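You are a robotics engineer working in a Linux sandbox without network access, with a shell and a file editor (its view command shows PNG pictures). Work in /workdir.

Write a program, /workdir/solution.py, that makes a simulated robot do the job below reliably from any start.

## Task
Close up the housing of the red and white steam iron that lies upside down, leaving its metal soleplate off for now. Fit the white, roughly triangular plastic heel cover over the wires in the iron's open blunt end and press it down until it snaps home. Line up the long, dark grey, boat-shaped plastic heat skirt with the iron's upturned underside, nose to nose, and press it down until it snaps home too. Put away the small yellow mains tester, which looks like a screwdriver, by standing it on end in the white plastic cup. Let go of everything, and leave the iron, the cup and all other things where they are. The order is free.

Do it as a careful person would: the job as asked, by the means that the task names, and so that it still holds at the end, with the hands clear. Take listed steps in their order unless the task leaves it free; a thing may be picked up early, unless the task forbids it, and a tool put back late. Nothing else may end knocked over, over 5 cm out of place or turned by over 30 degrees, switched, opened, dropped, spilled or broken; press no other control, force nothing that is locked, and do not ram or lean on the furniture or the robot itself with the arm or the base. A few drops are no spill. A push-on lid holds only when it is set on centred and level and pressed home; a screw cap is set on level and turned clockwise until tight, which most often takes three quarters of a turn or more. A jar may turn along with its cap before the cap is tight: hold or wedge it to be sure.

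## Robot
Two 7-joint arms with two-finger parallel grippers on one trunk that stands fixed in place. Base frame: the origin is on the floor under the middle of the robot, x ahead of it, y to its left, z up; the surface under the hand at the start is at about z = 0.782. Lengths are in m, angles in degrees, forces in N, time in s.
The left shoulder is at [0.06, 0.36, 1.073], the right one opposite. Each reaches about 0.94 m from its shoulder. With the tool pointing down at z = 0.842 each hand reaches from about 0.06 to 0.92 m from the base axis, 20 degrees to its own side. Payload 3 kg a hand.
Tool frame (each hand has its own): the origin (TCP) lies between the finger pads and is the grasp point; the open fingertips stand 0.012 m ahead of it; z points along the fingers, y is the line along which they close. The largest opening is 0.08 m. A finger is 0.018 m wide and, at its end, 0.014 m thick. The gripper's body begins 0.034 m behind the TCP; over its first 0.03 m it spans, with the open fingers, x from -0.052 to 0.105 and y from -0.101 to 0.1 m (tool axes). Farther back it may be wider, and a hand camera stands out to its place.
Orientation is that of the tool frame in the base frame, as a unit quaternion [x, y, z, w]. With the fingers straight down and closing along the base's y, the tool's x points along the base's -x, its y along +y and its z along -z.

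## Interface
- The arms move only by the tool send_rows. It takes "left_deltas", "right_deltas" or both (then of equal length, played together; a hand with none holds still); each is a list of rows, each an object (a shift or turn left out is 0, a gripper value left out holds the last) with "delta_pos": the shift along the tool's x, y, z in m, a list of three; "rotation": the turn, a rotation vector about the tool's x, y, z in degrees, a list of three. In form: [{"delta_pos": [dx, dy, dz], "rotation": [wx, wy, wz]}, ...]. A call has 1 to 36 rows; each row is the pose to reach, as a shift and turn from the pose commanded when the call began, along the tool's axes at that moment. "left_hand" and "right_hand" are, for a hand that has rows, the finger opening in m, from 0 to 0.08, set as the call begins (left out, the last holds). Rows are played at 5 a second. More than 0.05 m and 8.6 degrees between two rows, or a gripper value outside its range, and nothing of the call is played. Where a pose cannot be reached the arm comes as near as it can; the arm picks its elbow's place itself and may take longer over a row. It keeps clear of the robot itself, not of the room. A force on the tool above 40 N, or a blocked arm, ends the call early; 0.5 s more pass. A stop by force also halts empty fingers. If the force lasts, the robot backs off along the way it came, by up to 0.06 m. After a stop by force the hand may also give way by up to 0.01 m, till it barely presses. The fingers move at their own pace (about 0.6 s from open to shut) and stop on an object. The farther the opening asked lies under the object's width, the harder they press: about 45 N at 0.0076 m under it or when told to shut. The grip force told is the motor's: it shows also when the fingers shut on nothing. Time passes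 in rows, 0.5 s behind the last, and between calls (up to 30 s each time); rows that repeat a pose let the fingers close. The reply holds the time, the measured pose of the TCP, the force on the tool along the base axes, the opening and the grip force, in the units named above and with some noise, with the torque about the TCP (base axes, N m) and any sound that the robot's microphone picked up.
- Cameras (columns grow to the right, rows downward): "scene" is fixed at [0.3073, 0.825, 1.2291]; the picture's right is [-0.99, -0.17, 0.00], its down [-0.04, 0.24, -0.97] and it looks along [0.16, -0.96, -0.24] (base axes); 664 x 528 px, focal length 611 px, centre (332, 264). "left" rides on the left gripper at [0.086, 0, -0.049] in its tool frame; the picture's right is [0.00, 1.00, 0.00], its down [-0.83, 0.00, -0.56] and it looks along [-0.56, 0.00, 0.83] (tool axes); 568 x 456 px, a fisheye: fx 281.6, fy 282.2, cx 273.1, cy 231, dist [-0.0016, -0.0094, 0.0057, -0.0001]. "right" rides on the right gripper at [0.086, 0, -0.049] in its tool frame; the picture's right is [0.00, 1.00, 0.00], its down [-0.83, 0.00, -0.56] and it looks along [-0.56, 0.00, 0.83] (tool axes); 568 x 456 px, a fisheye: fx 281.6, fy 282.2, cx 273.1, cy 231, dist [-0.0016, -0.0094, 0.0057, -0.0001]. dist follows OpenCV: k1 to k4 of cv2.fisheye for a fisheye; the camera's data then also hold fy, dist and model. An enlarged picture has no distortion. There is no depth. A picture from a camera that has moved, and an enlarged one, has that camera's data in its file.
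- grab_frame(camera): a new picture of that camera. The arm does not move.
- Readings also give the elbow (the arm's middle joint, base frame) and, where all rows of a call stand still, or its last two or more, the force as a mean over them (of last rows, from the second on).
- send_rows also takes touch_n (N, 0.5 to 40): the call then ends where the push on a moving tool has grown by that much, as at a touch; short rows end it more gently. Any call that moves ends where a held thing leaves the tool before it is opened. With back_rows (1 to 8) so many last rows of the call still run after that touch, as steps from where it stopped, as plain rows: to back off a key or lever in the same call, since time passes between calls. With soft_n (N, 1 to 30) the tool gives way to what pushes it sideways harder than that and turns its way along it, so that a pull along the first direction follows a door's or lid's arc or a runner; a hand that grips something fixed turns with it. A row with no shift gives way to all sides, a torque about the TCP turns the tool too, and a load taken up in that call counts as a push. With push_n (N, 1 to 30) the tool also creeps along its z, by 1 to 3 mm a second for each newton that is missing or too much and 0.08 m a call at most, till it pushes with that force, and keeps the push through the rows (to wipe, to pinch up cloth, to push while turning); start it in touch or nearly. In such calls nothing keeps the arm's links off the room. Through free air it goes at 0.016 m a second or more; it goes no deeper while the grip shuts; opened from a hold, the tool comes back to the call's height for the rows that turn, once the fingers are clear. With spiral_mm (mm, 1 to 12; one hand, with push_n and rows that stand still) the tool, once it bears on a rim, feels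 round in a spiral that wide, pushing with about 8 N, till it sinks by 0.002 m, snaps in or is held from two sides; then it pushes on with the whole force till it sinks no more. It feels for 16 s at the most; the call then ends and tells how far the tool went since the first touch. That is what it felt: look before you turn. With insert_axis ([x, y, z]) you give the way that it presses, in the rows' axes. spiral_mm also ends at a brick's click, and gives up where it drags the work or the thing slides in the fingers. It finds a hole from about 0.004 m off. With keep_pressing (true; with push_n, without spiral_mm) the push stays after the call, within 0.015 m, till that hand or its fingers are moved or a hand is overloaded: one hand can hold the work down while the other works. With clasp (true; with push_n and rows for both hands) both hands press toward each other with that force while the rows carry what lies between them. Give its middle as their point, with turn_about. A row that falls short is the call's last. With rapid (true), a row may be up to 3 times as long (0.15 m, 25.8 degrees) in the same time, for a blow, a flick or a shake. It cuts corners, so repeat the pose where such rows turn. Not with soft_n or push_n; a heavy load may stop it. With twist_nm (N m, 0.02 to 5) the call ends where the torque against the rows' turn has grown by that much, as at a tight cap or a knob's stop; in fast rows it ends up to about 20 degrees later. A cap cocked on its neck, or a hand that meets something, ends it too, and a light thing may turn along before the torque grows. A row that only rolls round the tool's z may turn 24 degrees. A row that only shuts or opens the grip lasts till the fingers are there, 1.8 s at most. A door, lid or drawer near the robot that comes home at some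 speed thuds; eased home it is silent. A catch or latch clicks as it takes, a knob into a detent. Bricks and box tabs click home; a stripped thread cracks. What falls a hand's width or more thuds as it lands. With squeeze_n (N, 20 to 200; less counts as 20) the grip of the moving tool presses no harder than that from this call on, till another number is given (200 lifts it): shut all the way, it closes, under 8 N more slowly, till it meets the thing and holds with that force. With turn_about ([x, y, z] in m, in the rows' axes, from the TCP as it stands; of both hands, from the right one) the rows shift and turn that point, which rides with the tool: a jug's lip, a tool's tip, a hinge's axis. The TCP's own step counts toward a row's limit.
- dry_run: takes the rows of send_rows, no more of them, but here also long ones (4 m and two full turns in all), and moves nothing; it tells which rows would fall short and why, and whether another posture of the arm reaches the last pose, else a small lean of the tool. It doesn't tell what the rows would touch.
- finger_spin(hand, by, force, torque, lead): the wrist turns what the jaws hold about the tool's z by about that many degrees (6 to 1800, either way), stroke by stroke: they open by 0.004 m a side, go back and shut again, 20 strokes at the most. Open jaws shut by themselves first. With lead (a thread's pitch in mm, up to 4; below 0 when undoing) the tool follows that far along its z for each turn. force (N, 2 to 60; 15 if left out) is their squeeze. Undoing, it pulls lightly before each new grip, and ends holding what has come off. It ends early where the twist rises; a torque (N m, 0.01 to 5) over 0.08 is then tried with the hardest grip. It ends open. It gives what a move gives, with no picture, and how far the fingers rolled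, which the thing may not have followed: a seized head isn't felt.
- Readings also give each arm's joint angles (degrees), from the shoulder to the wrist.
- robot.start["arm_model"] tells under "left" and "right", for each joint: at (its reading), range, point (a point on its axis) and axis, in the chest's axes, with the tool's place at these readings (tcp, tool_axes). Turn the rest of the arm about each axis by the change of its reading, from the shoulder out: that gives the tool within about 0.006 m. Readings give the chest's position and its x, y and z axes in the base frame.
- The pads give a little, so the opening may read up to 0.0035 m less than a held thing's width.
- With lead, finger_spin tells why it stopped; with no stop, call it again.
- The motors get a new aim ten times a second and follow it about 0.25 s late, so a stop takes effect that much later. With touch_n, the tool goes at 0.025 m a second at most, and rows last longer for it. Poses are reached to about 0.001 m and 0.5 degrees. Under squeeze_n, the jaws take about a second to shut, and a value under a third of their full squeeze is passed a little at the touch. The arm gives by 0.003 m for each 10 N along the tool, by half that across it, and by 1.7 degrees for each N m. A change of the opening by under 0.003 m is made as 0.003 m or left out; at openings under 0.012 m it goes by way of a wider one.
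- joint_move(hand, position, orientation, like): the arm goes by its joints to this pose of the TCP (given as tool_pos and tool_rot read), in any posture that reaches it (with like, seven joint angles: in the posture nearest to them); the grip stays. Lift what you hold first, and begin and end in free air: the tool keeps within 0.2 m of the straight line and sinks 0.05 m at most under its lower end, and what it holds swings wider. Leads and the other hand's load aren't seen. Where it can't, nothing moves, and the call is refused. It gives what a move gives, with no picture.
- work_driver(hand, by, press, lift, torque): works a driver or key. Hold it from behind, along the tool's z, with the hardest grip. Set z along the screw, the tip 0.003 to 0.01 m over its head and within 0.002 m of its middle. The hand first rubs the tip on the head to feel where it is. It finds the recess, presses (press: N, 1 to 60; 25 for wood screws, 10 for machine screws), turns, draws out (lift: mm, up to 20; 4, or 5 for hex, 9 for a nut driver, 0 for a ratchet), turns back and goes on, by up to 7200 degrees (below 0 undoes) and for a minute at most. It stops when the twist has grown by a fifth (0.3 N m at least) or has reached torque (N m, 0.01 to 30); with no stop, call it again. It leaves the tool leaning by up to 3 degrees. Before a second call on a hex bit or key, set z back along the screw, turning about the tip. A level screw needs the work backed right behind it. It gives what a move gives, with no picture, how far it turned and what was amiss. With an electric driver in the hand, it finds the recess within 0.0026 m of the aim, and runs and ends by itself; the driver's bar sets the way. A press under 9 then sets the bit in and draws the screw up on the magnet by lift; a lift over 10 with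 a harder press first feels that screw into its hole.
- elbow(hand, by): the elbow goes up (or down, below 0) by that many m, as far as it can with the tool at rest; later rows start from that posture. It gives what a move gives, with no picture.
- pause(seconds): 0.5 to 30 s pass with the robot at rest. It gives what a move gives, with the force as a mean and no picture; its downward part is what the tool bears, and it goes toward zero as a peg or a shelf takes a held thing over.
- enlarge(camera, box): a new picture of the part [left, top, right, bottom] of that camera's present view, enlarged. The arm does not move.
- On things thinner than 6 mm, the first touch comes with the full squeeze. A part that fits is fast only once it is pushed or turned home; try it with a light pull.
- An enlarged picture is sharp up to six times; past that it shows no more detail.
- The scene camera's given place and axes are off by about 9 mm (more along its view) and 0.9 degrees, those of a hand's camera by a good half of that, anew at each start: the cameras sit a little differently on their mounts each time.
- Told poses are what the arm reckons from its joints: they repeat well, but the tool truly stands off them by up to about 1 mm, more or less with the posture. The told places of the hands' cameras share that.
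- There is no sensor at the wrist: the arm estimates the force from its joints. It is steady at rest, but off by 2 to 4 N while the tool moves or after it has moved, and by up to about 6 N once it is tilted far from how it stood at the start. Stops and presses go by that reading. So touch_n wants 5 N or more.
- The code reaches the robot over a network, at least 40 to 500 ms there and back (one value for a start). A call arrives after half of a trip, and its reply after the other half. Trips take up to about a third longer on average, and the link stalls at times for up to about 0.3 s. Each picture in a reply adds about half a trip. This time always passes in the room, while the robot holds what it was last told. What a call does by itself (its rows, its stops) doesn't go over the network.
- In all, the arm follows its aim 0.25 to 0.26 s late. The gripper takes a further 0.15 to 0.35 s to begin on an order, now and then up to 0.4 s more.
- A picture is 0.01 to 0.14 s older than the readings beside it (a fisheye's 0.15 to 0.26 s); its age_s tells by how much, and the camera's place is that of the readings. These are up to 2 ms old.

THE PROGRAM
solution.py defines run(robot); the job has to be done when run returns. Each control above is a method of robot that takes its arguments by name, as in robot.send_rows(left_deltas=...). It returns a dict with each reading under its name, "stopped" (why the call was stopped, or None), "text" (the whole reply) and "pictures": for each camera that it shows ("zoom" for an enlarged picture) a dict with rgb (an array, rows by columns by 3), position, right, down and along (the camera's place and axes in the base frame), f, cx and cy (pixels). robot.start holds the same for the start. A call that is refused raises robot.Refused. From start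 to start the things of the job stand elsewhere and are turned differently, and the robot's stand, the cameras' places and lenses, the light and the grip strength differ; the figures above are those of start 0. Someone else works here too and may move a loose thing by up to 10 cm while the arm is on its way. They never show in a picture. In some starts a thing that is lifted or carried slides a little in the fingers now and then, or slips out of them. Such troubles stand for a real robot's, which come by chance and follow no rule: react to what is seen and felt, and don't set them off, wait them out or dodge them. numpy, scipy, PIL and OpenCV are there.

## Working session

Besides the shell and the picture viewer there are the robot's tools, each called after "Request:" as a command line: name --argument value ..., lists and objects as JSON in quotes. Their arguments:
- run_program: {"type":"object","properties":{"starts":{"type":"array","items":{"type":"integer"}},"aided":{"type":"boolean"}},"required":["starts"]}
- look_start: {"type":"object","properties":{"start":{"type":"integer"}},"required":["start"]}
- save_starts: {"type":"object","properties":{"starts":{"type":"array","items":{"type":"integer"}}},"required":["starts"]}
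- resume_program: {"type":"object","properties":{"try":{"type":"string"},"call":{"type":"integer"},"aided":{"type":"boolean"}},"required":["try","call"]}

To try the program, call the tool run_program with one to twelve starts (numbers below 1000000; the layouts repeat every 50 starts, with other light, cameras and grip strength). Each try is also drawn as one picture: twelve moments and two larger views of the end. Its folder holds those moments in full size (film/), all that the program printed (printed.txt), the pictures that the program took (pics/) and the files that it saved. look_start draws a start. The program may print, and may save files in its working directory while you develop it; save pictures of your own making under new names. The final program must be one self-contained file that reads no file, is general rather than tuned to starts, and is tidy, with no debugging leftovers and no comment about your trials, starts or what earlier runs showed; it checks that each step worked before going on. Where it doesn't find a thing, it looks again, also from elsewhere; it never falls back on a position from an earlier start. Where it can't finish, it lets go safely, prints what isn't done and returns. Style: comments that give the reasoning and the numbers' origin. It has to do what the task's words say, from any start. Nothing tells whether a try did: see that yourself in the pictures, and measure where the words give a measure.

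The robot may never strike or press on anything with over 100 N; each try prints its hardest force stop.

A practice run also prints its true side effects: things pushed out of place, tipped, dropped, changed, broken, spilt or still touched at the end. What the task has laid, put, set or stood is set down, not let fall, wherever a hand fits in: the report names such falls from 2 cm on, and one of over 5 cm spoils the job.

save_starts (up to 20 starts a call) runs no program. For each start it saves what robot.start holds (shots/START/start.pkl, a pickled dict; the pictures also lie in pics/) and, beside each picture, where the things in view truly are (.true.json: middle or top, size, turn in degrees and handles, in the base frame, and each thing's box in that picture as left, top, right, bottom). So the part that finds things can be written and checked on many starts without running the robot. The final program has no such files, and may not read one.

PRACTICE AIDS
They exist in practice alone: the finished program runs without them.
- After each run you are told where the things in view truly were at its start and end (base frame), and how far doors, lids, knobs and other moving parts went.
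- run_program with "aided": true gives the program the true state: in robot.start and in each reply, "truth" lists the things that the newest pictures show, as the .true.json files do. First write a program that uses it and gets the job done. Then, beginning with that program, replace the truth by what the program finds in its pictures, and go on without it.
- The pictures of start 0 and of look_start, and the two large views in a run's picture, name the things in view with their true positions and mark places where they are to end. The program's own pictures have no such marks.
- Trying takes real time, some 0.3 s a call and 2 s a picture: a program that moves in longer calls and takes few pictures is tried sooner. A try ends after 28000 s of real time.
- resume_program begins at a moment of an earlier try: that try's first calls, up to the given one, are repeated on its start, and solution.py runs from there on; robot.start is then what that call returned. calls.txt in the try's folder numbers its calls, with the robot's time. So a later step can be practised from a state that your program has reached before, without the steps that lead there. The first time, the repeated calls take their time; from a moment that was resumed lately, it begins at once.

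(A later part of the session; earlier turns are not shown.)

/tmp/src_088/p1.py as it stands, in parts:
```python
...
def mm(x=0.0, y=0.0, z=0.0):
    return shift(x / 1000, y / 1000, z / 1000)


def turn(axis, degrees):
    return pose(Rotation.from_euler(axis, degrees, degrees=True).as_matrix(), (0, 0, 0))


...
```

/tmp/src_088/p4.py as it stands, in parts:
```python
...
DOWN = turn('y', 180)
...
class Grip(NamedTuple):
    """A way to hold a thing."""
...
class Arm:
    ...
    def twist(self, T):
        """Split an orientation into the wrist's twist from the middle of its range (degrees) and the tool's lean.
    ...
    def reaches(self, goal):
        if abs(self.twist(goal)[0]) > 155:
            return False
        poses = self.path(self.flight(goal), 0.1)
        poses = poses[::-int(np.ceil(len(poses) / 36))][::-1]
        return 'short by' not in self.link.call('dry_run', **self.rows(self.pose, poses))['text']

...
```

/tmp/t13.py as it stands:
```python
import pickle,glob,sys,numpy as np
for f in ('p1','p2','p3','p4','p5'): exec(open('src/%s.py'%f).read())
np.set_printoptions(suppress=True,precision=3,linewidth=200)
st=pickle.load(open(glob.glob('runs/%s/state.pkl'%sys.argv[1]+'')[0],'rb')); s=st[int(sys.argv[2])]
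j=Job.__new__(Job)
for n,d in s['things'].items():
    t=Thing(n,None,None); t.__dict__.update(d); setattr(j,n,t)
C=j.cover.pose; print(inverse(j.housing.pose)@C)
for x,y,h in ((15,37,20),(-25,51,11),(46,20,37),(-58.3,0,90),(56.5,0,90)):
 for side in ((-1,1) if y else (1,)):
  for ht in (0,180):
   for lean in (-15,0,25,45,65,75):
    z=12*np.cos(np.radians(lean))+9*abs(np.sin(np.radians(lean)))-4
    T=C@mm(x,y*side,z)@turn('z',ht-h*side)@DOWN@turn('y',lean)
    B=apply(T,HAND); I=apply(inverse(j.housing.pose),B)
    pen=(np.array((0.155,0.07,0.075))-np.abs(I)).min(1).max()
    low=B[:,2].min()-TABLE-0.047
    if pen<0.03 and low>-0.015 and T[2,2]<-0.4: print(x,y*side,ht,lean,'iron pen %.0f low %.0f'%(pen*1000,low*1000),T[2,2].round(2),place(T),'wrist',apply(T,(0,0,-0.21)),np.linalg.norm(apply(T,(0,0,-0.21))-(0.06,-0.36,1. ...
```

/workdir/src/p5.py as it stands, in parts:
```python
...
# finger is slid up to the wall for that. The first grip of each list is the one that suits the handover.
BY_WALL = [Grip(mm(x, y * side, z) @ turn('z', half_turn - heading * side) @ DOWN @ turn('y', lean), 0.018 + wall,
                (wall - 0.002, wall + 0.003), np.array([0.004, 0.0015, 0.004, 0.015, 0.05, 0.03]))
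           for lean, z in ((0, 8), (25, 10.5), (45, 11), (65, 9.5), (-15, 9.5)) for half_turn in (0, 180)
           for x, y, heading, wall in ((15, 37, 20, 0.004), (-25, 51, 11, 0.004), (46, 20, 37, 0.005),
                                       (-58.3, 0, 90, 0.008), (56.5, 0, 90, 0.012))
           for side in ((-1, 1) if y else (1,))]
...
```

```bash
cd /workdir; cat src/p5.py | sed -n 330,630p
```

```text
            arm.move(*arm.flight(above) if height > 0.1 else [above], width=grip.opening)
            views.append(arm.look())
            if not thing.tumbled:
                self.track(thing, views[-1:], arm.name)
            if not near(before, thing.pose, height / 5, 8):
                return False
        slack = FREE if thing.tumbled else thing.slack
        thing.pose = best_fit(thing.model, [thing.pose], slack, views + thing.tumbled, arm.name)[0]
        return True

    def pick(self, thing):
        """Pick a thing up in one of the wanted ways. If only a spare one is possible, first put it back with that."""
        for _ in range(6):
            for needed in (self.housing, self.cup, thing):
                self.find(needed)
            number = self.way_to(thing)
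            arm, grip = thing.ways[number]
            thing.failed.append(number)  # until it has worked
            if not self.approach(thing, arm, grip):
                thing.failed.pop()
                continue
            thing.astray = bool(thing.tumbled)  # it lies loosely, so the least touch may shift it
            goal = thing.pose @ grip.pose
            goal = shift(z=max(0, TABLE + 0.002 - apply(goal, FINGERTIPS)[:, 2].min())) @ goal
            entry = goal @ shift(x=grip.entry)
            arm.move(entry @ shift(z=-0.03), entry, goal, step=0.003, touch=TOUCH)
            if not near(arm.pose, goal, 0.0025):
                raise Setback(f'something is in the way at the {thing.name}')
            arm.close_on(thing, grip)
            thing.failed, thing.astray, thing.tumbled = [], False, []
            if number < len(thing.wanted):
                return
            self.put_back(arm)
        raise Setback(f'the {thing.name} could not be picked up in a way that serves')

    def convey(self, arm, goal):
        """Lift the load clear of the cup, and of the iron if that is near; take it across; only then turn it."""
        here = arm.load_pose
        by_iron = near(here, self.housing.pose, 0.3)
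        # By the iron it is first drawn aside, since a corner may lie under the wires.
        free = shift(*by_iron * 0.03 * unit((place(here) - place(self.housing.pose))[:2]), 0.02) @ here
        lowest = free[2, 3] - 0.008 - 0.07 * np.hypot(*free[2, :2])  # cover and tester reach 70 mm from their middles
        high = shift(z=max(0, (BOARD + 0.16 if by_iron else TABLE + 0.125) - lowest)) @ free
        arm.carry(shift(z=0.005) @ here, free, high, shift(*(place(goal) - place(high))[:2]) @ high, goal)

    def put_back(self, arm):
        """Lay the load on the bare strip of mat where it was first found, so that a wanted grip can follow."""
        def rank(choice):
            tools = [(taker, choices[choice] @ grip.pose) for taker, grip in thing.wanted]
            handy = any(self.has_room(tool) and abs(taker.twist(tool)[0]) < 75 for taker, tool in tools)
            return not handy, thing.laid.count(choice), *np.abs(choice)

        thing = arm.load
        flat = thing.home if (thing.home @ arm.grip.pose)[2, 2] < 0.1 else thing.home @ turn('x', 180)
        # A grip by its faces cannot lay it flat. It is then leant over by 40 degrees, and settles when it is let go.
        pointing = flat[:3, :3] @ arm.grip.pose[:3, 2]
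        leant = pointing[2] > -0.5
        attitude = spin(leant * np.radians(50) * np.cross(UP, pointing)) @ shift(*-place(flat)) @ flat
        height = TABLE - apply(attitude, thing.model[:, POINT])[:, 2].min() if leant else flat[2, 3]
        choices = {(along, degrees): shift(flat[0, 3], flat[1, 3] + along, height) @ turn('z', degrees) @ attitude
                   for along in (0, 0.14, -0.14) for degrees in range(-150, 181, 30)}
        others = [other.pose for other in {self.cup, self.cover, self.tester} - {thing} if other.pose is not None]
        for choice in sorted(choices, key=rank):
            where = choices[choice]
            crowded = choice[0] and any(near(where, other, 0.14) for other in others)
            if not crowded and self.has_room(where @ arm.hold) and arm.reaches(where @ arm.hold):
                thing.laid.append(choice)
                break
        else:
            raise Setback(f'there is no room to put the {thing.name} back')
        self.convey(arm, shift(z=0.13) @ where)
        arm.carry(shift(z=0.025) @ where)
        arm.set_down(0.028)
        thing.pose, thing.astray = where, leant

    # ---- heat skirt

    def lay_skirt(self, seat):
        """Lift the skirt by its tab and lay it on its seat. Sliding it there would drag the housing along."""
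        right = self.right
        self.pick(self.skirt)
        self.watch_iron()
        rise = max(0.012, (self.housing.pose @ seat)[2, 3] + 0.012 - self.skirt.pose[2, 3])
        right.move(shift(z=rise) @ right.pose, step=0.005)
        for gap in (12, 5):
            right.carry(self.housing.pose @ mm(z=gap) @ seat, step=0.01)
            self.see_on_iron(self.skirt, SKIRT, self.see_iron())
            if not near(right.hold, BY_TAB.pose, 0.008, 6):
                raise Setback('the heat skirt has slid in the fingers')
        # Unsnapped, it rests 1 mm over its seat. Going by touch would make the leaning hand give way sideways.
        right.carry(*(self.housing.pose @ mm(z=gap) @ seat for gap in (5, 1)), step=0.002)
        right.release(0.035)

    def fit_skirt(self):
        right, seat = self.right, mm(y=self.skirt.aside) @ SKIRT_SEAT
        self.lay_skirt(seat)
        if not near(self.see_on_iron(self.skirt, SKIRT, self.see_iron()), mm(z=1) @ seat, 0.003, 2):
            raise Setback('the heat skirt lies off its seat')
        goal = self.housing.pose @ seat @ SKIRT_PRESS
        right.move(shift(z=0.03) @ goal, width=0.0)
        right.move(goal, step=0.005)
        self.skirt.presses += 1
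        if not right.press_home():
            raise Setback('the heat skirt did not snap home')
        self.housing.model = np.vstack([HOUSING, placed(SKIRT_SEAT, SKIRT)])
        self.skirt.done = True

    # ---- heel cover

    def hand_over(self, giver, shown, grip):
        """Pass the cover to the other hand, which takes it with this grip where it is shown."""
        taker = self.other(giver)
        self.convey(giver, shown)
        taker.fly(shown @ grip.pose @ shift(z=-0.09), width=grip.opening)
        self.see_in_hand(giver, COVER, [taker.look(), giver.look()], taker.name)
        goal = self.cover.pose @ grip.pose
        taker.move(goal @ shift(z=-0.04), goal, step=0.015)
        taker.close_on(self.cover, grip)
        giver.release(0.12)

    def upright(self, x, y, z):
        """The cover's pose when it is turned as on its seat and stands this far (mm, iron's axes) off it."""
        return self.housing.pose @ mm(x, y, z) @ COVER_SEAT

    def back_off_heel(self):
        """Take the cover away from the heel the way it came: over the lugs, clear of the wires, and up.

        Should it catch after all, it is let go at once, or the iron would be lifted with it.
        """
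        right, snaps = self.right, self.link.snaps
        x, y, z = 1000 * (place(inverse(self.housing.pose) @ right.load_pose) - place(COVER_SEAT))
        if abs(y) < 30 and z < 45:
            here = right.pose
            for out, up in ((0, 3), (0, 7), (-9, 7), (-10, 28), (-25, 50)):
                way = self.housing.pose[:3, :3] @ (min(0, out - x), 0, max(0, up - z))
                right.move(mm(*way) @ here, step=0.008)
                if self.link.snaps > snaps:
                    return self.leave_cover()

    def leave_cover(self):
        snaps = self.link.snaps
        self.right.release(0.04)
        self.cover.done = self.link.snaps >= snaps
        if not self.cover.done:
            self.cover.astray = True
            raise Setback('the heel cover has come off again')

    def offer_cover(self):
        """Bring the cover, which the right hand holds by its bar, to 2 mm over its seat."""
        left, right = self.left, self.right
        # Over the mat, and already turned as on its seat, both cameras show all of it.
        station = self.upright(-40, 290, 55)
        right.carry(station)
        left.watch(shift(*place(station)) @ pose(self.housing.pose[:3, :3], (0, 0, 0)), (270, 0, 50))
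        self.see_in_hand(right, COVER, [right.look(), left.look(place(station), 0.09)], 'right')
        if not (near(right.hold, BY_BAR.pose, 0.014, 15) and -0.071 < right.hold[0, 3] < -0.061):
            raise Setback('the heel cover sits badly in the fingers')
        self.watch_iron()
        self.track(self.housing, [left.look(place(self.housing.pose), 0.17)], 'left')
        right.carry(self.upright(-25, 0, 50), self.upright(-23, 0, 38))
        # Here the iron hides it from the flank. But if it has slid again, then downward, and its bar shows that.
        guesses = [right.load_pose @ mm(slid) for slid in (0, 3, 6, 9, 12)]
        right.hold = inverse(best_fit(COVER, guesses, ALONG_X, self.see_iron()[:1], 'right')[0]) @ right.pose
        # The wires stick out of the heel, so it comes down over them; then its bar passes over the lugs.
        right.carry(self.upright(-9, 0, 28), self.upright(-8, 0, 8), step=0.01)
        right.carry(self.upright(1, 0, 7), self.upright(1, 0, 2), step=0.002)

    def fit_cover(self):
        left, right = self.left, self.right
        self.before_cover = self.before_cover or self.look_round()
        self.pick(self.cover)
        if left.load:
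            self.hand_over(left, HANDOVER_BY_WALL if left.grip is BY_WALL[0] else HANDOVER_BY_END, BY_BAR)
        if not near(right.load_pose, self.upright(0, 0, 2), 0.006, 5):  # unless it has fallen into its seat
            self.back_off_heel()
            self.offer_cover()
        # It goes all the way down even when it is too far to one side to catch, so it is tried on either side too.
        snaps = self.link.snaps
        for aside in (0, 2.5, -5):
            if aside:
                right.move(mm(*aside * self.housing.pose[:3, 1]) @ mm(z=1) @ right.pose, step=0.001)
            if self.link.snaps > snaps or right.press_home():
                return self.leave_cover()
        raise Setback('the heel cover did not snap home')

    # ---- mains tester

    def tester_in_cup(self):
        """The place just over the cup's rim where two views from different sides both show yellow, if there is one."""
        views = []
        for eye in ((40, 280, 100), (120, 100, 220)):
            self.left.watch(shift(*place(self.cup.pose)) @ mm(z=100), eye)
            views.append(self.left.look(apply(self.cup.pose, (0, 0, 0.07)), 0.11))
        self.track(self.cup, views, 'left')
        ticks = np.arange(-0.05, 0.05, 0.002)
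        points = apply(self.cup.pose, grid(ticks, ticks, 0.112)).reshape(-1, 3)
        points = points[np.all([shows_as(yellow, view, points) for view in views], 0)]
        return points.mean(0) if len(points) > 8 else None  # a quarter of the handle's cross section

    def bring_tester(self):
        """Pick the tester up and stand it in the cup."""
        left, right = self.left, self.right

        def standing(where, height, lean=0):
            """Blade down, its tip so high over a cup's floor, and the hand on the far side of that."""
            return (shift(*place(where)[:2], TABLE + 0.003 + height) @ turn('z', -30) @ turn('x', -lean)
                    @ turn('y', 90 + lean / 3) @ mm(-66))

        self.pick(self.tester)
        left.watch(shift(*place(self.cup.pose)) @ mm(z=130), (40, 280, 100))
        self.convey(right, standing(self.tester.home, 0.12))
        right.carry(standing(self.cup.pose, 0.12))
        views = [right.look(), left.look(apply(self.cup.pose, (0, 0, 0.13)), 0.17)]
        self.track(self.cup, views[1:], 'left')
        self.see_in_hand(right, TESTER, views, 'right')
        cup = self.cup.pose
        # With its tip in the middle and its handle all but on the rim, it stays as upright as it can when let go.
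        right.carry(standing(cup, 0.12), standing(cup, 0.03), standing(cup, 0.012, 14), step=0.02)
        right.carry(standing(cup, -0.01, 14), step=0.002, touch=5)
        right.release(0.06)

    def restand_tester(self, end):
        """It has slipped into the cup and landed anyhow: lift it by the end that sticks out, and set it down."""
        right, foot = self.right, place(self.cup.pose)
        along_rim = np.cross(UP, end - foot)
        goal = min((axes(-UP, side * along_rim, end) for side in (1, -1)), key=lambda T: abs(right.twist(T)[0]))
        self.left.park()
        right.fly(shift(z=0.04) @ goal, width=BY_SHANK[0].opening)
        if right.move(goal, step=0.003, touch=TOUCH):
            raise Setback('something is in the way at the mains tester')
        self.tester.pose = axes(foot - end, along_rim, end) @ turn('y', -90) @ mm(56)
        right.close_on(self.tester, BY_SHANK[0])
        right.move(shift(z=0.02) @ goal, step=0.005)
        right.set_down(0.021)

    def stand_tester(self):
        end = self.tester_in_cup() if self.tester.astray else None
        if end is None:
            self.bring_tester()
        else:
            self.restand_tester(end)
        self.right.park()
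        self.tester.astray = True
        if self.tester_in_cup() is None:
            raise Setback('the mains tester does not show in the cup')
        self.tester.done = True

    # ---- the whole

    def unload(self):
        """Put down whatever is held. The bar grip cannot lay the cover flat, so that is handed back first."""
        if self.right.load is self.cover and self.right.grip is BY_BAR:
            self.back_off_heel()
        if self.right.load is self.cover and self.right.grip is BY_BAR:
            self.left.park()
            self.hand_over(self.right, HANDOVER_BY_WALL, BY_WALL[0])
        for arm in self.link.arms:
            if arm.load is self.skirt:
                arm.set_down(0.03)
            elif arm.load:
                self.clear(self.other(arm))
                self.put_back(arm)

    def clear(self, arm):
        """Back a hand out along its fingers and park it. What it could not put back it sets down where it is."""
        if arm.load:
            arm.set_down(arm.load_pose[2, 3] - TABLE)
        elif arm.pose[2, 3] < CRUISE:
            arm.nudge(-0.03 * arm.pose[:3, 2])
        arm.park()

    def tidy_up(self):
        for step in (self.unload, lambda: self.clear(self.left), lambda: self.clear(self.right)):
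            for _ in range(3):
                if succeeds(step):
                    break


def succeeds(step):
    try:
        step()
    except (Setback, ValueError, cv2.error) as trouble:  # the last two: a picture gave no usable numbers
        print(f'Setback: {trouble}.')
        return False
    return True


def run(robot):
    job = Job(robot)
    # The tester goes first, which clears the mat for the handover. The cover goes last, since the skirt's edges help
    # to measure where it belongs.
    for thing, step, tries in ((job.tester, job.stand_tester, 12), (job.skirt, job.fit_skirt, 10),
                               (job.cover, job.fit_cover, 20)):
        for _ in range(tries):
            succeeds(step)
            job.tidy_up()
            if thing.done:
                break
        print(f'The {thing.name} is in place.' if thing.done else f'NOT DONE: the {thing.name} is not in place.')
```

```bash
cd /workdir; cat src/p4.py; cat src/p1.py
```

```text
# ----------------------------------------------------------------------------------------------------------- arms

# Fingers straight down, closing along y, with the camera toward the robot. This turn is its own inverse.
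DOWN = turn('y', 180)
# A hand at this height clears the iron, the tallest thing on the bench, by 0.1 m.
CRUISE = 1.06
# The force reading is off by up to 4 N in motion, so a touch has to be stronger than that.
TOUCH = 7


class Setback(Exception):
    """A step has not gone as it should, and has to be begun again."""


class Grip(NamedTuple):
    """A way to hold a thing."""
    pose: np.ndarray   # of the tool, in the thing's frame
    opening: float     # of the fingers before and after
    thickness: tuple   # the least and the most that they may read when shut
    slack: np.ndarray  # how the thing can shift and turn in them, as refine takes it
    entry: float = 0   # the open hand comes down this far along its x from the pose, and then slides in


class Link:
    """The robot's controls, with the newest readings and a count of the snaps heard, less the pops that undid them."""

    def __init__(self, robot):
        self.robot, self.readings, self.snaps = robot, dict(robot.start), 0
        self.arms = Arm(self, 'left'), Arm(self, 'right')

    def call(self, control, **arguments):
        try:
            reply = getattr(self.robot, control)(**arguments)
        except self.robot.Refused as why:
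            raise Setback(f'{control} was refused: {why}') from None
        self.readings.update(reply)
        heard = reply['text'].partition('heard:')[2].partition('\n')[0]
        self.snaps += heard.count('snap') - heard.count('pop')
        return reply


class Arm:
    """One arm with its gripper and camera. Its poses are in the calibrated frame that both arms share."""

    def __init__(self, link, name):
        self.link, self.name = link, name
        self.side = 1 if name == 'left' else -1
        self.error = np.zeros(9)
        self.lens = link.readings['pictures'].get(name)
        self.load = None  # the thing in the fingers,
        self.grip = None  # the way it was taken,
        self.hold = None  # and the tool's pose in its frame as last measured

    def reading(self, what):
        return self.link.readings[f'{self.name}_{what}']

    @property
    def told(self):
        return pose(Rotation.from_quat(self.reading('tool_rot')).as_matrix(), self.reading('tool_pos'))

    @property
    def pose(self):
        return shift(*self.error[6:]) @ self.told

    @property
    def load_pose(self):
        return self.pose @ inverse(self.hold)

    def twist(self, T):
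        """Split an orientation into the wrist's twist from the middle of its range (degrees) and the tool's lean.

        The last joint turns 166 degrees each way from a heading of 64 degrees toward the other arm; a hand that
        leans toward that arm gets further round. Paths are laid in these terms, so that they never try to go round
        through the joint's stop.
        """
        _, _, z, w = Rotation.from_matrix((T @ DOWN)[:3, :3]).as_quat()
        heading, least = np.degrees(2 * np.arctan2(z, w)), 20 * self.side - 180
        return (heading + 64 * self.side - least) % 360 + least, rotvec(T @ DOWN @ turn('z', -heading))

    def path(self, waypoints, step):
        """Poses from here through the waypoints, no more than step and 8.3 degrees (a row's limit: 8.6) apart."""
        poses, a = [], self.pose
        for b in waypoints:
            (twist_a, lean_a), (twist_b, lean_b) = self.twist(a), self.twist(b)

            def between(t):
                return (shift(*place(a) + t * (place(b) - place(a))) @ spin(lean_a + t * (lean_b - lean_a))
                        @ turn('z', twist_a + t * (twist_b - twist_a) - 64 * self.side) @ DOWN)

            degrees = 10 * max(angle(between(t), between(t + 0.1)) for t in (0, 0.45, 0.9))
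            count = int(max(np.linalg.norm(place(b) - place(a)) / step, degrees / 8.3)) + 1
            poses += [between(t) for t in np.arange(1, count + 1) / count]
            a = b
        return poses

    def rows(self, start, poses):
        rows, before = [], np.zeros(3)
        for step in inverse(start) @ np.array(poses):
            turned = np.degrees(rotvec(step))
            if np.linalg.norm(turned - before) > 180:  # go on past a half turn, not round the other way
                turned -= 360 * unit(turned)
            rows.append({'delta_pos': place(step).tolist(), 'rotation': turned.tolist()})
            before = turned
        return {f'{self.name}_deltas': rows}

    def send(self, start, poses, width=None, touch=None):
        """Play poses as rows, and check that the load is still there. Returns why the call stopped, if it did."""
        options = {key: value for key, value in ((f'{self.name}_hand', width), ('touch_n', touch)) if value is not None}
        stopped = self.link.call('send_rows', **self.rows(start, poses), **options)['stopped']
        for arm in self.link.arms:
            arm.check_load()
        return stopped

    def check_load(self):
        told_so = f'({self.name} hand): the held thing left' in self.link.readings['text']
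        if self.load and (told_so or self.reading('width') < self.grip.thickness[0]):
            thing, thing.pose, thing.astray, self.load = self.load, self.load_pose, True, None
            raise Setback(f'the {thing.name} slipped out of the {self.name} hand')

    def move(self, *waypoints, step=0.04, width=None, touch=None):
        """Go through the waypoints. Returns whether it ended early at a touch, which only touch allows."""
        start, poses = self.pose, self.path(waypoints, step) + [waypoints[-1]] * 2
        for first in range(0, len(poses), 36):
            part = poses[first:first + 36]
            if stopped := self.send(start, part, width, touch):
                if touch:
                    return True
                raise Setback(f'the {self.name} arm was {stopped}')
            start, width = part[-1], None
        if not near(self.pose, waypoints[-1], 0.008, 4):
            raise Setback(f'the {self.name} arm fell short of its goal')
        return False

    def flight(self, goal):
        """Waypoints to a goal: straight if it is close by, else over everything."""
        if near(self.pose, goal, 0.04, 15):
            return [goal]
        return [shift(z=max(0, CRUISE - T[2, 3])) @ T for T in (self.pose, goal)] + [goal]

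    def fly(self, goal, width=None):
        if width is not None or not near(self.pose, goal, 0.002, 1):
            self.move(*self.flight(goal), width=width)

    def reaches(self, goal):
        if abs(self.twist(goal)[0]) > 155:
            return False
        poses = self.path(self.flight(goal), 0.1)
        poses = poses[::-int(np.ceil(len(poses) / 36))][::-1]
        return 'short by' not in self.link.call('dry_run', **self.rows(self.pose, poses))['text']

    def park(self):
        """Go high up in front of its own shoulder, out of the other arm's way."""
        goal = shift(0.55, 0.42 * self.side, 1.15) @ turn('z', -64 * self.side) @ DOWN
        try:
            self.fly(goal)
        except Setback:  # a stretched arm cannot go straight up, but it can draw in toward a point over its shoulder
            self.nudge(0.1 * unit((0.06, 0.36 * self.side, 1.4) - place(self.pose)))
            self.fly(goal)

    def nudge(self, way):
        """Shift the empty hand slowly by this vector, or by as much of it as the arm can reach."""
        goal = shift(*way) @ self.pose
        self.send(self.pose, self.path([goal], 0.02) + [goal])

    def carry(self, *poses, **options):
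        """Like move, with the waypoints given for the load."""
        return self.move(*(T @ self.hold for T in poses), **options)

    def set_fingers(self, width):
        """Five rows at rest cover the gripper's delay and its travel. Returns why it stopped early, if it did."""
        rows = self.rows(self.pose, [self.pose] * 5)
        return self.link.call('send_rows', **rows, **{f'{self.name}_hand': width})['stopped']

    def close_on(self, thing, grip):
        """Grip the thing where the hand now is, and check by the opening that it holds the part that was meant."""
        if self.set_fingers(0.0) or not grip.thickness[0] <= self.reading('width') <= grip.thickness[1]:
            self.set_fingers(grip.opening)
            raise Setback(f'the {self.name} hand missed the {thing.name}')
        self.load, self.grip, self.hold = thing, grip, inverse(thing.pose) @ self.pose

    def release(self, distance):
        """Let go, and back out along the fingers."""
        self.load.pose, self.load = self.load_pose, None
        self.set_fingers(self.grip.opening)
        self.nudge(-distance * self.pose[:3, 2])

    def set_down(self, depth):
        """Lower the load by up to depth until it touches, and let go."""
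        self.move(shift(z=-depth) @ self.pose, step=0.005, touch=TOUCH)
        self.release(0.04)

    def press_home(self):
        """Press straight down in steps of 2 mm until a snap is heard; then ease off. Returns whether it snapped.

        Push fits take 30 N at the most, and these are home within 7 mm. The arm gives by about a millimetre for each
        newton here, so the steps raise the force gently, and what the tool has not followed has to be taken back.
        """
        snaps, top, sent = self.link.snaps, self.pose[2, 3], 0.0
        while (self.link.snaps == snaps and self.reading('wrist_force')[2] < 33 and sent < 0.05
               and top - self.pose[2, 3] < 0.012):
            if self.send(self.pose, [mm(z=-2) @ self.pose] * 2):
                return self.link.snaps > snaps
            sent += 0.002
        self.send(self.pose, [shift(z=sent - (top - self.pose[2, 3])) @ self.pose] * 3)
        return self.link.snaps > snaps

    def look(self, target=None, radius=None):
        """Take a picture: the whole view, or an enlargement of what lies within radius of the target."""
        if target is None or self.lens is None:
            picture = self.lens = self.link.call('grab_frame', camera=self.name)['pictures'][self.name]
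        else:
            whole = View(self.lens, self.told, self.name)
            whole.T = self.pose @ MOUNT
            middle = whole.project(np.asarray(target))
            half = whole.focal[0] * np.arctan(radius / np.linalg.norm(target - whole.eye))
            box = np.clip([middle - half, middle + half], 0, np.array(whole.rgb.shape[1::-1]) - 1)
            reply = self.link.call('enlarge', camera=self.name, box=box.astype(int).ravel().tolist())
            picture = reply['pictures']['zoom']
        return View(picture, self.told, self.name).correct(self.error)

    def watch(self, frame, eye):
        """Put the camera at eye (mm in frame), facing frame's origin, with the hand above it, clear of the bench."""
        eye = apply(frame, np.array(eye) / 1000)
        self.fly(viewpoint(eye, place(frame), np.cross(UP, place(frame) - eye)))


"""Snap the heat skirt and the heel cover onto the iron, and stand the mains tester in the cup.

Both hand cameras first look the bench over from many sides. Those pictures calibrate the cameras' mounts and show
where the things are: each is known by a wire model of its edges, which is searched for and then fitted to the
pictures. Every grip and every placing is preceded by a new look, and a step that goes wrong is begun again from
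what the cameras then show.

Poses are 4 x 4 matrices in metres. The parts' own dimensions are written in millimetres.
"""
import functools
import itertools
from typing import NamedTuple

import cv2
import numpy as np
from scipy.interpolate import make_interp_spline
from scipy.ndimage import maximum_filter
from scipy.optimize import least_squares
from scipy.spatial.transform import Rotation

# ---------------------------------------------------------------------------------------------------------- poses

UP = np.array([0.0, 0.0, 1.0])


def unit(v):
    v = np.asarray(v, float)
    return v / np.linalg.norm(v, axis=-1, keepdims=True)


def pose(rotation, position):
    T = np.eye(4)
    T[:3, :3], T[:3, 3] = rotation, position
    return T


def shift(x=0.0, y=0.0, z=0.0):
    return pose(np.eye(3), (x, y, z))


def mm(x=0.0, y=0.0, z=0.0):
    return shift(x / 1000, y / 1000, z / 1000)


def turn(axis, degrees):
    return pose(Rotation.from_euler(axis, degrees, degrees=True).as_matrix(), (0, 0, 0))


def spin(vector):
    return pose(Rotation.from_rotvec(vector).as_matrix(), (0, 0, 0))


def inverse(T):
    return pose(T[:3, :3].T, -T[:3, :3].T @ T[:3, 3])


def apply(T, points):
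    return np.asarray(points, float) @ T[:3, :3].T + T[:3, 3]


def place(T):
    return T[:3, 3]


def rotvec(T):
    return Rotation.from_matrix(T[:3, :3]).as_rotvec()


def axes(z, y, position=(0, 0, 0)):
    """The pose with this z axis whose y axis lies nearest to the given one."""
    z = unit(z)
    y = unit(np.asarray(y) - z * np.dot(y, z))
    return pose(np.column_stack([np.cross(y, z), y, z]), position)


def angle(a, b):
    return np.degrees(np.linalg.norm(rotvec(inverse(a) @ b)))


def near(a, b, distance, degrees=180):
    return np.linalg.norm(place(b) - place(a)) <= distance and angle(a, b) <= degrees
```

```bash
cd /workdir; cat fall.sh; cat stage.sh; cat /tmp/t16.py; cat src/x13.py; cat src/dbg.py; ls runs | tail -12
```

```text
#!/bin/sh
cd /workdir; python st.py $1 $2 $2; echo "_RUN = '$1'; _AT = $3" >> src/st.py; ./mk.sh "src/st.py src/x12.py"
#!/bin/sh
# stage.sh RUN CALL [script]
cd /workdir; python st.py $1 $2 $2; echo "_RUN = '$1'" >> src/st.py; ./mk.sh "src/st.py ${3:-src/x11.py}"
import sys; sys.path.insert(0,'/tmp')
from fk import fk,S
s=open('/tmp/t13.py').read(); exec(s[:s.index("for x,y,h in")])
R=np.array(S['arm_model']['right']['range'],float); print(R.T)
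class Rb: start={'pictures':{}}
arm=Link(Rb).arms[1]
def ik(T,n=12):
    out=[]; rng=np.random.default_rng(0)
    for k in range(n):
        q0=np.array([0,45,10,75,0,45,-120.])+rng.normal(0,1,7)*(20,10,20,15,60,30,100)*(k>0); q0=np.clip(q0,R[:,0]+3,R[:,1]-3)
        def f(q):
            _,p,A=fk('right',q); return np.r_[(p-place(T))*1000,np.degrees(Rotation.from_matrix(A.T@T[:3,:3]).as_rotvec())*3,(q-q0)*0.002]
        r=least_squares(f,q0,bounds=(R[:,0]+2,R[:,1]-2),max_nfev=60)
        if r.cost<1: out.append(r.x.round())
    return out
for x,y,h in ((46,-20,-37),(56.5,0,90)):
  for ht in (0,180):
   for lean in (-25,-15,35,45,55,65):
    z=12*np.cos(np.radians(lean))+9*abs(np.sin(np.radians(lean)))-4
    T=C@mm(x,y,z)@turn('z',ht-h)@DOWN@turn('y',lean)
    B=apply(T,HAND); I=apply(inverse(j.housing.pose),B)
    pen=(np.array((0.155,0.07,0.075))-np.abs(I)).min(1).max(); low=B[:,2].min()-TABLE-0.047
    if pen<0.012 and low>-0.01: print(x,y,ht,lean,'pen %.0f low %.0f'%(pen*1000,low*1000),T[2,2].round(2),'twist',arm.twist(T)[0].round(),j.has_room(T),*ik(T)[:3])
for i in (122,134):
    T=C@HOOKS[i]; print(i,arm.twist(T)[0].round(),*ik(T)[:3])
def run(robot):
  try:
    j = _resume(robot, _ST); left, right = j.left, j.right
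    j.housing.home = j.housing.pose
    for heading, lean, z in ((20, 0, 9), (80, 0, 9), (80, 45, 12), (140, 45, 12)):
        g = Grip(mm(18.7, 0, z) @ turn('z', heading) @ DOWN @ turn('y', lean), 0.018, (0.004, 0.012), FREE)
        goal = j.cover.pose @ g.pose
        print(heading, lean, j.has_room(goal), left.twist(goal)[0])
        if not j.has_room(goal): continue
        left.move(shift(z=0.04) @ goal, width=0.018)
        print('touch', left.move(goal @ shift(z=-0.03), goal, step=0.003, touch=TOUCH), (place(left.pose) - place(goal)) * 1000)
        if succeeds(lambda: left.close_on(j.cover, g)):
            print('width', left.reading('width'))
            left.move(shift(z=0.04) @ goal, step=0.01); left.look(); print(left.reading('width'))
            left.move(shift(z=0.001) @ goal, step=0.01); left.release(0.03)
        left.move(shift(z=0.05) @ goal)
        j.track(j.cover, [left.look()], 'left')
  except Setback as e: print(e)
  finally: _dump()


# ---- development only
import pickle, time, traceback
_LOG, _TRUTH = [], {}
np.set_printoptions(suppress=True, precision=2, linewidth=200)
def _e(T, T0):
    D = inverse(T0) @ T; return np.r_[place(D) * 1000, np.degrees(rotvec(D))].round(1)
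_call = Link.call
def _c(self, control, **a):
    r = _call(self, control, **a); Link.n = getattr(Link, 'n', 0) + 1; Link.me = self
    for t in r.get('truth') or []: _TRUTH[t['name']] = t
    if control == 'dry_run':
        if 'every row' not in r['text']: _p('dry', r['text'][:200])
    elif 'heard' in r['text'] or 'short by' in r['text'] or (r['stopped'] and 'as much as was asked' not in r['stopped']):
        _p('!', [l[:170] for l in r['text'].split('\n') if 'heard' in l or 'short by' in l or 'stopped' in l])
    elif r['stopped']:
        h = 'left' if 'left_deltas' in a else 'right'; _p('touch', r['stopped'][:30], r[h + '_tool_pos'], r[h + '_wrist_force'], len(a[h + '_deltas']))
    if control in ('send_rows', 'joint_move'):
        h = a.get('hand') or ('left' if 'left_deltas' in a else 'right'); print(Link.n, h, np.round(r[h + '_joint angles']).astype(int), np.array(r[h + '_tool_pos']) * 1000, r[h + '_wrist_force'], r[h + '_width'], [f.name for f in traceback.extract_stack()[-6:-1]], file=_J, flush=True)
    if hasattr(Job, 'me'): _STATE[Link.n] = _state(Job.me)
    return r
Link.call = _c
_STATE = {}
_GRIPS = [BY_TAB, BY_BAR] + BY_WALL + BY_END + BY_SHANK + BY_EDGE
_NAMES = ('housing', 'skirt', 'cover', 'tester', 'cup')
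def _state(j):
    return dict(things={n: {k: v for k, v in getattr(j, n).__dict__.items() if k in ('pose', 'astray', 'home', 'done')} for n in _NAMES}, big=len(j.housing.model) > len(HOUSING),
                arms=[(a.error, a.hold, [i for i, g in enumerate(_GRIPS) if g is a.grip], [n for n in _NAMES if getattr(j, n) is a.load]) for a in j.link.arms])
_jinit = Job.__init__
def _ji(self, robot): _jinit(self, robot); Job.me = self; Link.n = 0; Link.me = self.link
Job.__init__ = _ji
def _restore(robot, st):
    j = Job(robot)
    for n, d in st['things'].items(): getattr(j, n).__dict__.update(d)
    if st['big']: j.housing.model = np.vstack([HOUSING, placed(SKIRT_SEAT, SKIRT)])
    for a, (e, g, sp, l) in zip(j.link.arms, st['arms']): a.error, a.hold, a.grip, a.load = e, g, _GRIPS[sp[0]] if sp else None, getattr(j, l[0]) if l else None
    j.calibrated = True
    return j
def _dump():
    pickle.dump([{k: x for k, x in v.__dict__.items() if k != 'colours'} for v in _LOG], open('views.pkl', 'wb')); pickle.dump(_STATE, open('state.pkl', 'wb'))
_F = open('trace.txt', 'w'); _J = open('joints.txt', 'w')
def _p(*a): print('%3d %5.1f' % (Link.n, Link.me.readings['time']), *a, file=_F, flush=True)
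_look = Arm.look
def _l(self, *a):
    v = _look(self, *a); v.n = Link.n; v.tag = traceback.extract_stack()[-2].name; v.truth = dict(_TRUTH); _LOG.append(v); return v
Arm.look = _l
def _wrap(cls, name, show):
    f = getattr(cls, name)
    def g(self, *a, **k):
        r = f(self, *a, **k); _p(name, *show(self, r, *a, **k)); return r
    setattr(cls, name, g)
def _xy(T): return None if T is None else np.r_[place(T) * 1000, np.degrees(np.arctan2(T[1, 0], T[0, 0])), T[2, 2]].round(1)
_bf = best_fit; _SH = []
def best_fit(*a, **k):
    r = _bf(*a, **k); _SH.append(round(float(r[1]), 2)); return r
def _sh():
    s = list(_SH); _SH.clear(); return s
_wrap(Job, 'spot', lambda s, r, t, *a, **k: (t.name, r, _xy(t.pose), _sh()))
_wrap(Job, 'spot_fallen', lambda s, r, t: (r, _xy(t.pose), t.pose[2, :3], bool(t.tumbled), _sh(), _t() if 'iron heel cover' in _TRUTH else ''))
_wrap(Job, 'way_to', lambda s, r, t: (t.ways[r][0].name, [i for i, g in enumerate(_GRIPS) if g is t.ways[r][1]], (t.pose @ t.ways[r][1].pose)[2, 2].round(2)))
_wrap(Job, 'track', lambda s, r, t, *a: (t.name, _xy(t.pose), _sh()))
_wrap(Job, 'see_in_hand', lambda s, r, arm, *a: (arm.name, arm.load.name, _e(inverse(arm.hold), inverse(arm.grip.pose)), _sh()))
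def _tr(name):
    try:
        h = _TRUTH['steam iron housing']; return (apply(inverse(shift(*h['centre']) @ turn('z', h['yaw']) @ mm(0, 6.5, 0)), _TRUTH[name]['centre']) * 1000 - ((18.7, 0.2, 74) if 'skirt' in name else (-147, 0, 2))).round(1)
    except KeyError: return ''
_wrap(Job, 'see_on_iron', lambda s, r, part, *a: (_e(r @ inverse(SKIRT_SEAT if part is s.skirt else COVER_SEAT) @ mm(*place(SKIRT_SEAT if part is s.skirt else COVER_SEAT) * 1000), mm(*place(SKIRT_SEAT if part is s.skirt else COVER_SEAT) * 1000)), 'true', _tr('iron ' + part.name)))
_wrap(Job, 'tester_in_cup', lambda s, r: (r,))
_wrap(Arm, 'close_on', lambda s, r, t, *a: (s.name, t.name, s.reading('width'), [i for i, g in enumerate(_GRIPS) if g is s.grip]))
_wrap(Arm, 'press_home', lambda s, r: (r, s.reading('wrist_force')))
_cal = calibrate
def calibrate(v):
    r = _cal(v); _p('calibrate', r[0]['left'] * 1000, r[0]['right'] * 1000, r[1]); return r
_init = Setback.__init__
def _i(self, *a): _init(self, *a); _p('SETBACK', *a)
Setback.__init__ = _i
_run = run
def run(robot):
    try: _run(robot)
    finally: _dump()

def _fast(robot):
    """start 1 without the survey"""
    j = Job(robot); j.calibrated = True
    j.left.error = np.array([1.97, 3.58, -0.18, 3.13, 9.01, -6.38, 0.6, 0.71, -0.38]) / 1000; j.right.error = np.array([-0.23, 3.83, -4.03, 3.23, -4.86, 8.72, 0, 0, 0]) / 1000
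    j.housing.pose = mm(895.2, -13.7, 866.8) @ turn('z', 65.7); j.cup.pose = mm(385.7, 64.1, 782)
    j.cover.pose = j.cover.home = mm(541, 149, 790) @ turn('z', -38); j.tester.pose = j.tester.home = mm(487.5, -80, 788.5) @ turn('z', 180)
    return j
def _t(name='iron heel cover'):
    t = _TRUTH[name]; return t['centre'], t['yaw'], t['tilt'], t['foot_top_z']
_carry = Arm.carry
def _ca(self, *a, **k):
    if self.grip is BY_BAR and k.get('step') == 0.01: _p('hold', _e(inverse(self.hold), inverse(BY_BAR.pose)), _sh())
    return _carry(self, *a, **k)
Arm.carry = _ca
def _resume(robot, st):
    j = _restore(robot, pickle.loads(st)); j.left.look(); j.right.look(); return j
088_start149
088_start150
089_start146
090_start143
091_start143
092_start143
093_start146
094_start146
095_start143
096_start143
097_start146
098_start143
```

```bash
cd /workdir; cat /tmp/fk.py; cat /tmp/t15.py; cat last.sh tr.sh
```

```text
import pickle,glob,numpy as np
from scipy.spatial.transform import Rotation as Ro
np.set_printoptions(suppress=True,precision=3,linewidth=200)
S=pickle.load(open(sorted(glob.glob('/workdir/shots/*/start.pkl'))[0],'rb'))
def fk(side,q):
    m=S['arm_model'][side]; J=[dict(at=a,point=p,axis=x) for a,p,x in zip(m['at'],m['point'],m['axis'])]
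    R=np.eye(3); t=np.zeros(3); out=[]
    for j,a in zip(J,q):
        p=R@np.array(j['point'])+t; ax=R@np.array(j['axis']); out.append((p+(0,0,1.073),ax))
        Q=Ro.from_rotvec(ax*np.radians(a-j['at'])).as_matrix(); R=Q@R; t=Q@(t-p)+p
    return out,R@np.array(m['tcp'])+t+(0,0,1.073),R@np.array(m['tool_axes']).T
if __name__=='__main__':
    print(S['arm_model']['right'].keys())
    o,tcp,A=fk('right',[84,49,-49,112,-34,-6,-97])
    for p,a in o: print(p,a,'tool',(p-tcp)@A)
    print(tcp,A[:,2]); print('tester top in tool',(np.array([0.372,-0.040,0.912])-tcp)@A)
s=open('/tmp/t13.py').read(); exec(s[:s.index("for x,y,h in")])
for i,T in enumerate(C@HOOKS):
    w=np.linalg.norm(apply(T,(0,0,-0.21))-(0.06,-0.36,1.073))
    if j.has_room(T) and w<0.83: print(i,place(HOOKS[i])*1000,i%12*30,T[2,2].round(2),w.round(3))
#!/bin/sh
cd /workdir; grep -v " dry \| track \| hold " $(ls -d runs/*/ | tail -1)trace.txt | sed 's/\[0\.[0-9, .]*, \(0\.[0-9]*, 0\.[0-9]*\)\]/[\1]/' | cut -c1-150
#!/bin/sh
# tr.sh RUN [from] [to] [width]: compact trace
awk -v a=${2:-0} -v b=${3:-9999} '$1>=a && $1<=b' runs/$1*/trace.txt | grep -v -E " dry |spot .* False|track iron" | sed -e 's/; the commanded pose.*//' -e 's/approached as far as the arm can: //' | cut -c1-${4:-150}
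```

```bash
cd /workdir; python - <<'E'
import re
p='src/p4.py'; s=open(p).read()
s=s.replace('''    def reaches(self, goal):
        if abs(self.twist(goal)[0]) > 155:
            return False
''','''    def reaches(self, goal):
        """Whether the arm can get there, with some of the wrist's twist to spare for later corrections."""
        if not -155 < self.side * self.twist(goal)[0] < (155 if goal[2, 2] < -0.8 else 185):
            return False
''')
open(p,'w').write(s)
p='src/p5.py'; s=open(p).read()
s=s.replace('''BY_WALL = [Grip(mm(x, y * side, z) @ turn('z', half_turn - heading * side) @ DOWN @ turn('y', lean), 0.018 + wall,
                (wall - 0.002, wall + 0.003), np.array([0.004, 0.0015, 0.004, 0.015, 0.05, 0.03]))
           for lean, z in ((0, 8), (25, 10.5), (45, 11), (65, 9.5), (-15, 9.5)) for half_turn in (0, 180)
''','''BY_WALL = [Grip(mm(x, y * side, z) @ turn('z', half_turn - heading * side) @ DOWN @ turn('y', lean), 0.018 + wall,
                (wall - 0.002, wall + 0.003), np.array([0.004, 0.0015, 0.004, 0.015, 0.05, 0.03]))
           for lean, z in ((0, 8), (25, 10.5), (35, 11), (45, 11), (55, 10.5), (65, 9.5), (-15, 9.5))
           for half_turn in (0, 180)
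''')
open(p,'w').write(s)
E
cat src/x12.py; grep -n "tool\[2, 2\]" src/p5.py; cat /tmp/t13.py | head -20
```

```text
def run(robot):
  try:
    j = _resume(robot, _ST); left, right = j.left, j.right
    j.before_cover = []
    for d in [d for d in pickle.load(open('/workdir/runs/%s/views.pkl' % _RUN, 'rb')) if d['tag'] == 'look_round'][:4]:
        v = View.__new__(View); v.__dict__.update(d); j.before_cover.append(v)
    j.housing.home = j.housing.pose
    right.carry(*[j.upright(*p) for p in _AT], step=0.01)
    j.cover.pose, j.cover.astray, right.load = right.load_pose, True, None
    right.set_fingers(0.018); right.move(*[right.pose] * 5)
    for _ in range(6):
        j.tidy_up()
        if j.cover.done: break
        succeeds(j.fit_cover)
    j.tidy_up(); print('done', j.cover.done)
  finally: _dump()
294:        return tool[2, 2] < -0.64 and not self.at_iron(body) and (np.hypot(x, y) > 0.2 or z > -0.14)
301:            return doubts + 1.5 * (number >= len(thing.wanted)), round(tool[2, 2], 1)
import pickle,glob,sys,numpy as np
for f in ('p1','p2','p3','p4','p5'): exec(open('src/%s.py'%f).read())
np.set_printoptions(suppress=True,precision=3,linewidth=200)
st=pickle.load(open(glob.glob('runs/%s/state.pkl'%sys.argv[1]+'')[0],'rb')); s=st[int(sys.argv[2])]
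j=Job.__new__(Job)
for n,d in s['things'].items():
    t=Thing(n,None,None); t.__dict__.update(d); setattr(j,n,t)
C=j.cover.pose; print(inverse(j.housing.pose)@C)
for x,y,h in ((15,37,20),(-25,51,11),(46,20,37),(-58.3,0,90),(56.5,0,90)):
 for side in ((-1,1) if y else (1,)):
  for ht in (0,180):
   for lean in (-15,0,25,45,65,75):
    z=12*np.cos(np.radians(lean))+9*abs(np.sin(np.radians(lean)))-4
    T=C@mm(x,y*side,z)@turn('z',ht-h*side)@DOWN@turn('y',lean)
    B=apply(T,HAND); I=apply(inverse(j.housing.pose),B)
    pen=(np.array((0.155,0.07,0.075))-np.abs(I)).min(1).max()
    low=B[:,2].min()-TABLE-0.047
    if pen<0.03 and low>-0.015 and T[2,2]<-0.4: print(x,y*side,ht,lean,'iron pen %.0f low %.0f'%(pen*1000,low*1000),T[2,2].round(2),place(T),'wrist',apply(T,(0,0,-0.21)),np.linalg.norm(apply(T,(0,0,-0.21))-(0.06,-0.36,1.073)).round(3),j.has_room(T))
```

```bash
cd /workdir; ./fall.sh 088_start143 120 "[(-9,0,28)]"
```

```text
1529 solution.py
```

Request:
resume_program --try "088_start143" --call 120

```text
start 143: the program ran to its end; ended at 466 s after 75 calls; force stops 0; side effects: none; picture: runs/099_start143/film.png
truly, at the start (base frame, m): steam iron housing middle [0.901, -0.016, 0.867], turned 66.0 degrees; yellow mains tester middle [0.486, -0.08, 0.788], turned -90.0 degrees; plastic cup middle [0.341, -0.058, 0.83], turned -125.0 degrees; black rag middle [0.676, -0.375, 0.799], its own corners [[0.662, -0.21, 0.785], [0.586, -0.525, 0.785], [0.706, -0.524, 0.785], [0.779, -0.232, 0.809]], 56% lying open; iron heel cover middle [0.541, 0.149, 0.789], turned -56.0 degrees; steel spring clip middle [0.793, -0.36, 0.808], turned -148.0 degrees; white fan capacitor middle [0.809, -0.405, 0.818], turned -36.0 degrees; pliers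 handle middle [0.822, -0.315, 0.812], turned to 0.0 degrees (shut 0.0, open 32.0); fan motor shaft middle [0.789, -0.594, 0.913], turned to -0.0 degrees (shut 0.0, open 360.0); red pliers middle [0.837, -0.327, 0.813], turned 38.0 degrees; fan canopy middle [0.877, -0.401, 0.841], turned -162.0 degrees; red steam seal middle [0.733, 0.112, 0.809], turned -90.0 degrees; bit case lid middle [0.779, 0.15, 0.819], turned to -0.0 degrees (shut 0.0, open 165.0); iron soleplate middle [0.713, -0.085, 0.815], turned 147.0 degrees; screwdriver bit case middle [0.776, 0.158, 0.81], turned -63.0 degrees; large fibre router front antenna middle [0.814, 0.421, 0.838], turned to 4.4 degrees (shut 4.0, open 95.0)
truly, at the end (base frame, m): steam iron housing middle [0.902, -0.016, 0.867], turned 66.0 degrees; yellow mains tester middle [0.355, -0.048, 0.848], turned 60.0 degrees; plastic cup middle [0.341, -0.058, 0.83], turned -125.0 degrees; black rag middle [0.676, -0.375, 0.799], its own corners [[0.662, -0.21, 0.785], [0.586, -0.525, 0.785], [0.706, -0.524, 0.785], [0.779, -0.232, 0.809]], 56% lying open; fan motor shaft middle [0.789, -0.594, 0.913], turned to -0.0 degrees (shut 0.0, open 360.0); large fibre router front antenna middle [0.814, 0.421, 0.838], turned to 4.4 degrees (shut 4.0, open 95.0); white fan capacitor middle [0.809, -0.405, 0.818], turned -36.0 degrees; steel spring clip middle [0.793, -0.36, 0.808], turned -148.0 degrees; ceiling fan motor middle [0.789, -0.594, 0.823], turned -90.0 degrees; pliers handle middle [0.822, -0.315, 0.812], turned to 0.0 degrees (shut 0.0, open 32.0); small screw middle [0.838, -0.414, 0.809], turned -170.0 degrees
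truly, parts that move: pliers handle turns from 0 (shut) to 32 (open) degrees: 0 at the start, 0 to 0 on the way, 0 at the end; fan motor shaft turns from 0 (shut) to 360 (open) degrees: -0 at the start, -0 to -0 on the way, -0 at the end; bit case lid turns from 0 (shut) to 165 (open) degrees: -0 at the start, -0 to -0 on the way, -0 at the end; large fibre router front antenna turns from 4 (shut) to 95 (open) degrees: 4.4 at the start, 4.4 to 4.4 on the way, 4.4 at the end; skirt's neutral contact slides from 0 (shut) to 2 (open) mm: -0 at the start, -0 to -0 on the way, -0 at the end; skirt's live contact slides from 0 (shut) to 2 (open) mm: -0 at the start, -0 to -0 on the way, -0 at the end; steel terminal screw turns from 0 (shut) to 1080 (open) degrees: 0 at the start, 0 to 0 on the way, 0 at the end; brass terminal screw turns from 0 (shut) to 1080 (open) degrees: 360 at the start, 360 to 360 on the way, 360 at the end
Setback: no grip is possible where the heel cover lay.
Setback: no grip is possible where the heel cover lay.
Setback: no grip is possible where the heel cover lay.
Setback: no grip is possible where the heel cover lay.
Setback: no grip is possible where the heel cover lay.
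Setback: no grip is possible where the heel cover lay.
done False
```

```bash
cd /workdir; ./last.sh
```

```text
 17 312.9 spot_fallen True [ 901.2 -181.3  834.   177.1    0.9] [-0.06  0.33  0.94] True [0.57, 0.51] 
 19 312.9 SETBACK no grip is possible where the heel cover lay
 28 340.3 spot_fallen True [ 901.3 -181.9  834.2  177.     0.9] [-0.06  0.33  0.94] True [0.56, 0.5] 
 30 340.3 SETBACK no grip is possible where the heel cover lay
 39 367.1 spot_fallen True [ 902.6 -182.4  834.4  177.2    0.9] [-0.06  0.33  0.94] True [0.56, 0.52] 
 41 367.1 SETBACK no grip is possible where the heel cover lay
 50 395.3 spot_fallen True [ 901.1 -181.5  833.9  177.2    0.9] [-0.07  0.33  0.94] True [0.55, 0.5] 
 52 395.3 SETBACK no grip is possible where the heel cover lay
 61 424.0 spot_fallen True [ 901.5 -182.   834.1  177.3    0.9] [-0.06  0.33  0.94] True [0.56, 0.5] 
 63 424.0 SETBACK no grip is possible where the heel cover lay
 72 452.2 spot_fallen True [ 901.6 -182.   834.   177.1    0.9] [-0.06  0.33  0.94] True [0.56, 0.51] 
 74 452.2 SETBACK no grip is possible where the heel cover lay
```

```bash
cd /workdir; grep " dry " runs/099_start143/trace.txt | head -4 | cut -c1-260; python /tmp/t13.py 099_start143 17; python /tmp/t15.py 099_start143 17; python /tmp/t16.py 099_start143 17; ls runs/099_start143/pics | head -20
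```

```text
 18 312.9 dry right hand would fall short: row 4, 5, 6, 7, 8, 9 (row 4: the arm is stretched; short by 0.061 m and 7.0 degrees; no clear posture reaches the last pose from here)
 19 312.9 dry right hand would fall short: row 3, 4, 5, 6, 7, 8, 9, 10 (row 3: the arm is stretched; short by 0.016 m and 2.0 degrees; no clear posture reaches the last pose from here)
 29 340.3 dry right hand would fall short: row 4, 5, 6, 7, 8, 9 (row 4: the arm is stretched; short by 0.061 m and 7.0 degrees; no clear posture reaches the last pose from here)
 30 340.3 dry right hand would fall short: row 3, 4, 5, 6, 7, 8, 9, 10 (row 3: the arm is stretched; short by 0.016 m and 2.0 degrees; no clear posture reaches the last pose from here)
[[ 0.    -0.003  1.    -0.156]
 [ 0.004  1.     0.003  0.   ]
 [-1.     0.004  0.     0.03 ]
 [ 0.     0.     0.     1.   ]]
-25 -51 180 65 iron pen 29 low 74 -0.89 [ 0.882 -0.169  0.922] wrist [ 0.952 -0.103  1.108] 0.929 False
-25 -51 180 75 iron pen 10 low 93 -0.95 [ 0.881 -0.17   0.922] wrist [ 0.94  -0.136  1.12 ] 0.909 False
-25 51 180 65 iron pen 29 low 74 -0.89 [ 0.789 -0.127  0.922] wrist [ 0.793 -0.03   1.108] 0.805 False
-25 51 180 75 iron pen 10 low 93 -0.95 [ 0.788 -0.128  0.922] wrist [ 0.776 -0.062  1.121] 0.777 False
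[[ 0.    -0.003  1.    -0.156]
 [ 0.004  1.     0.003  0.   ]
 [-1.     0.004  0.     0.03 ]
 [ 0.     0.     0.     1.   ]]
[[ 0.    -0.003  1.    -0.156]
 [ 0.004  1.     0.003  0.   ]
 [-1.     0.004  0.     0.03 ]
 [ 0.     0.     0.     1.   ]]
[[-164.  -99. -164.    6. -164.  -33. -209.]
 [ 164.   99.  164.  174.  164.  179.  119.]]
122 125.0
134 125.0
151_zoom.json
151_zoom.png
152_left.json
152_left.png
153_right.json
153_right.png
163_right.json
163_right.png
165_right.json
165_right.png
167_right.json
167_right.png
169_right.json
169_right.png
175_right.json
175_right.png
177_right.json
177_right.png
179_right.json
179_right.png
```

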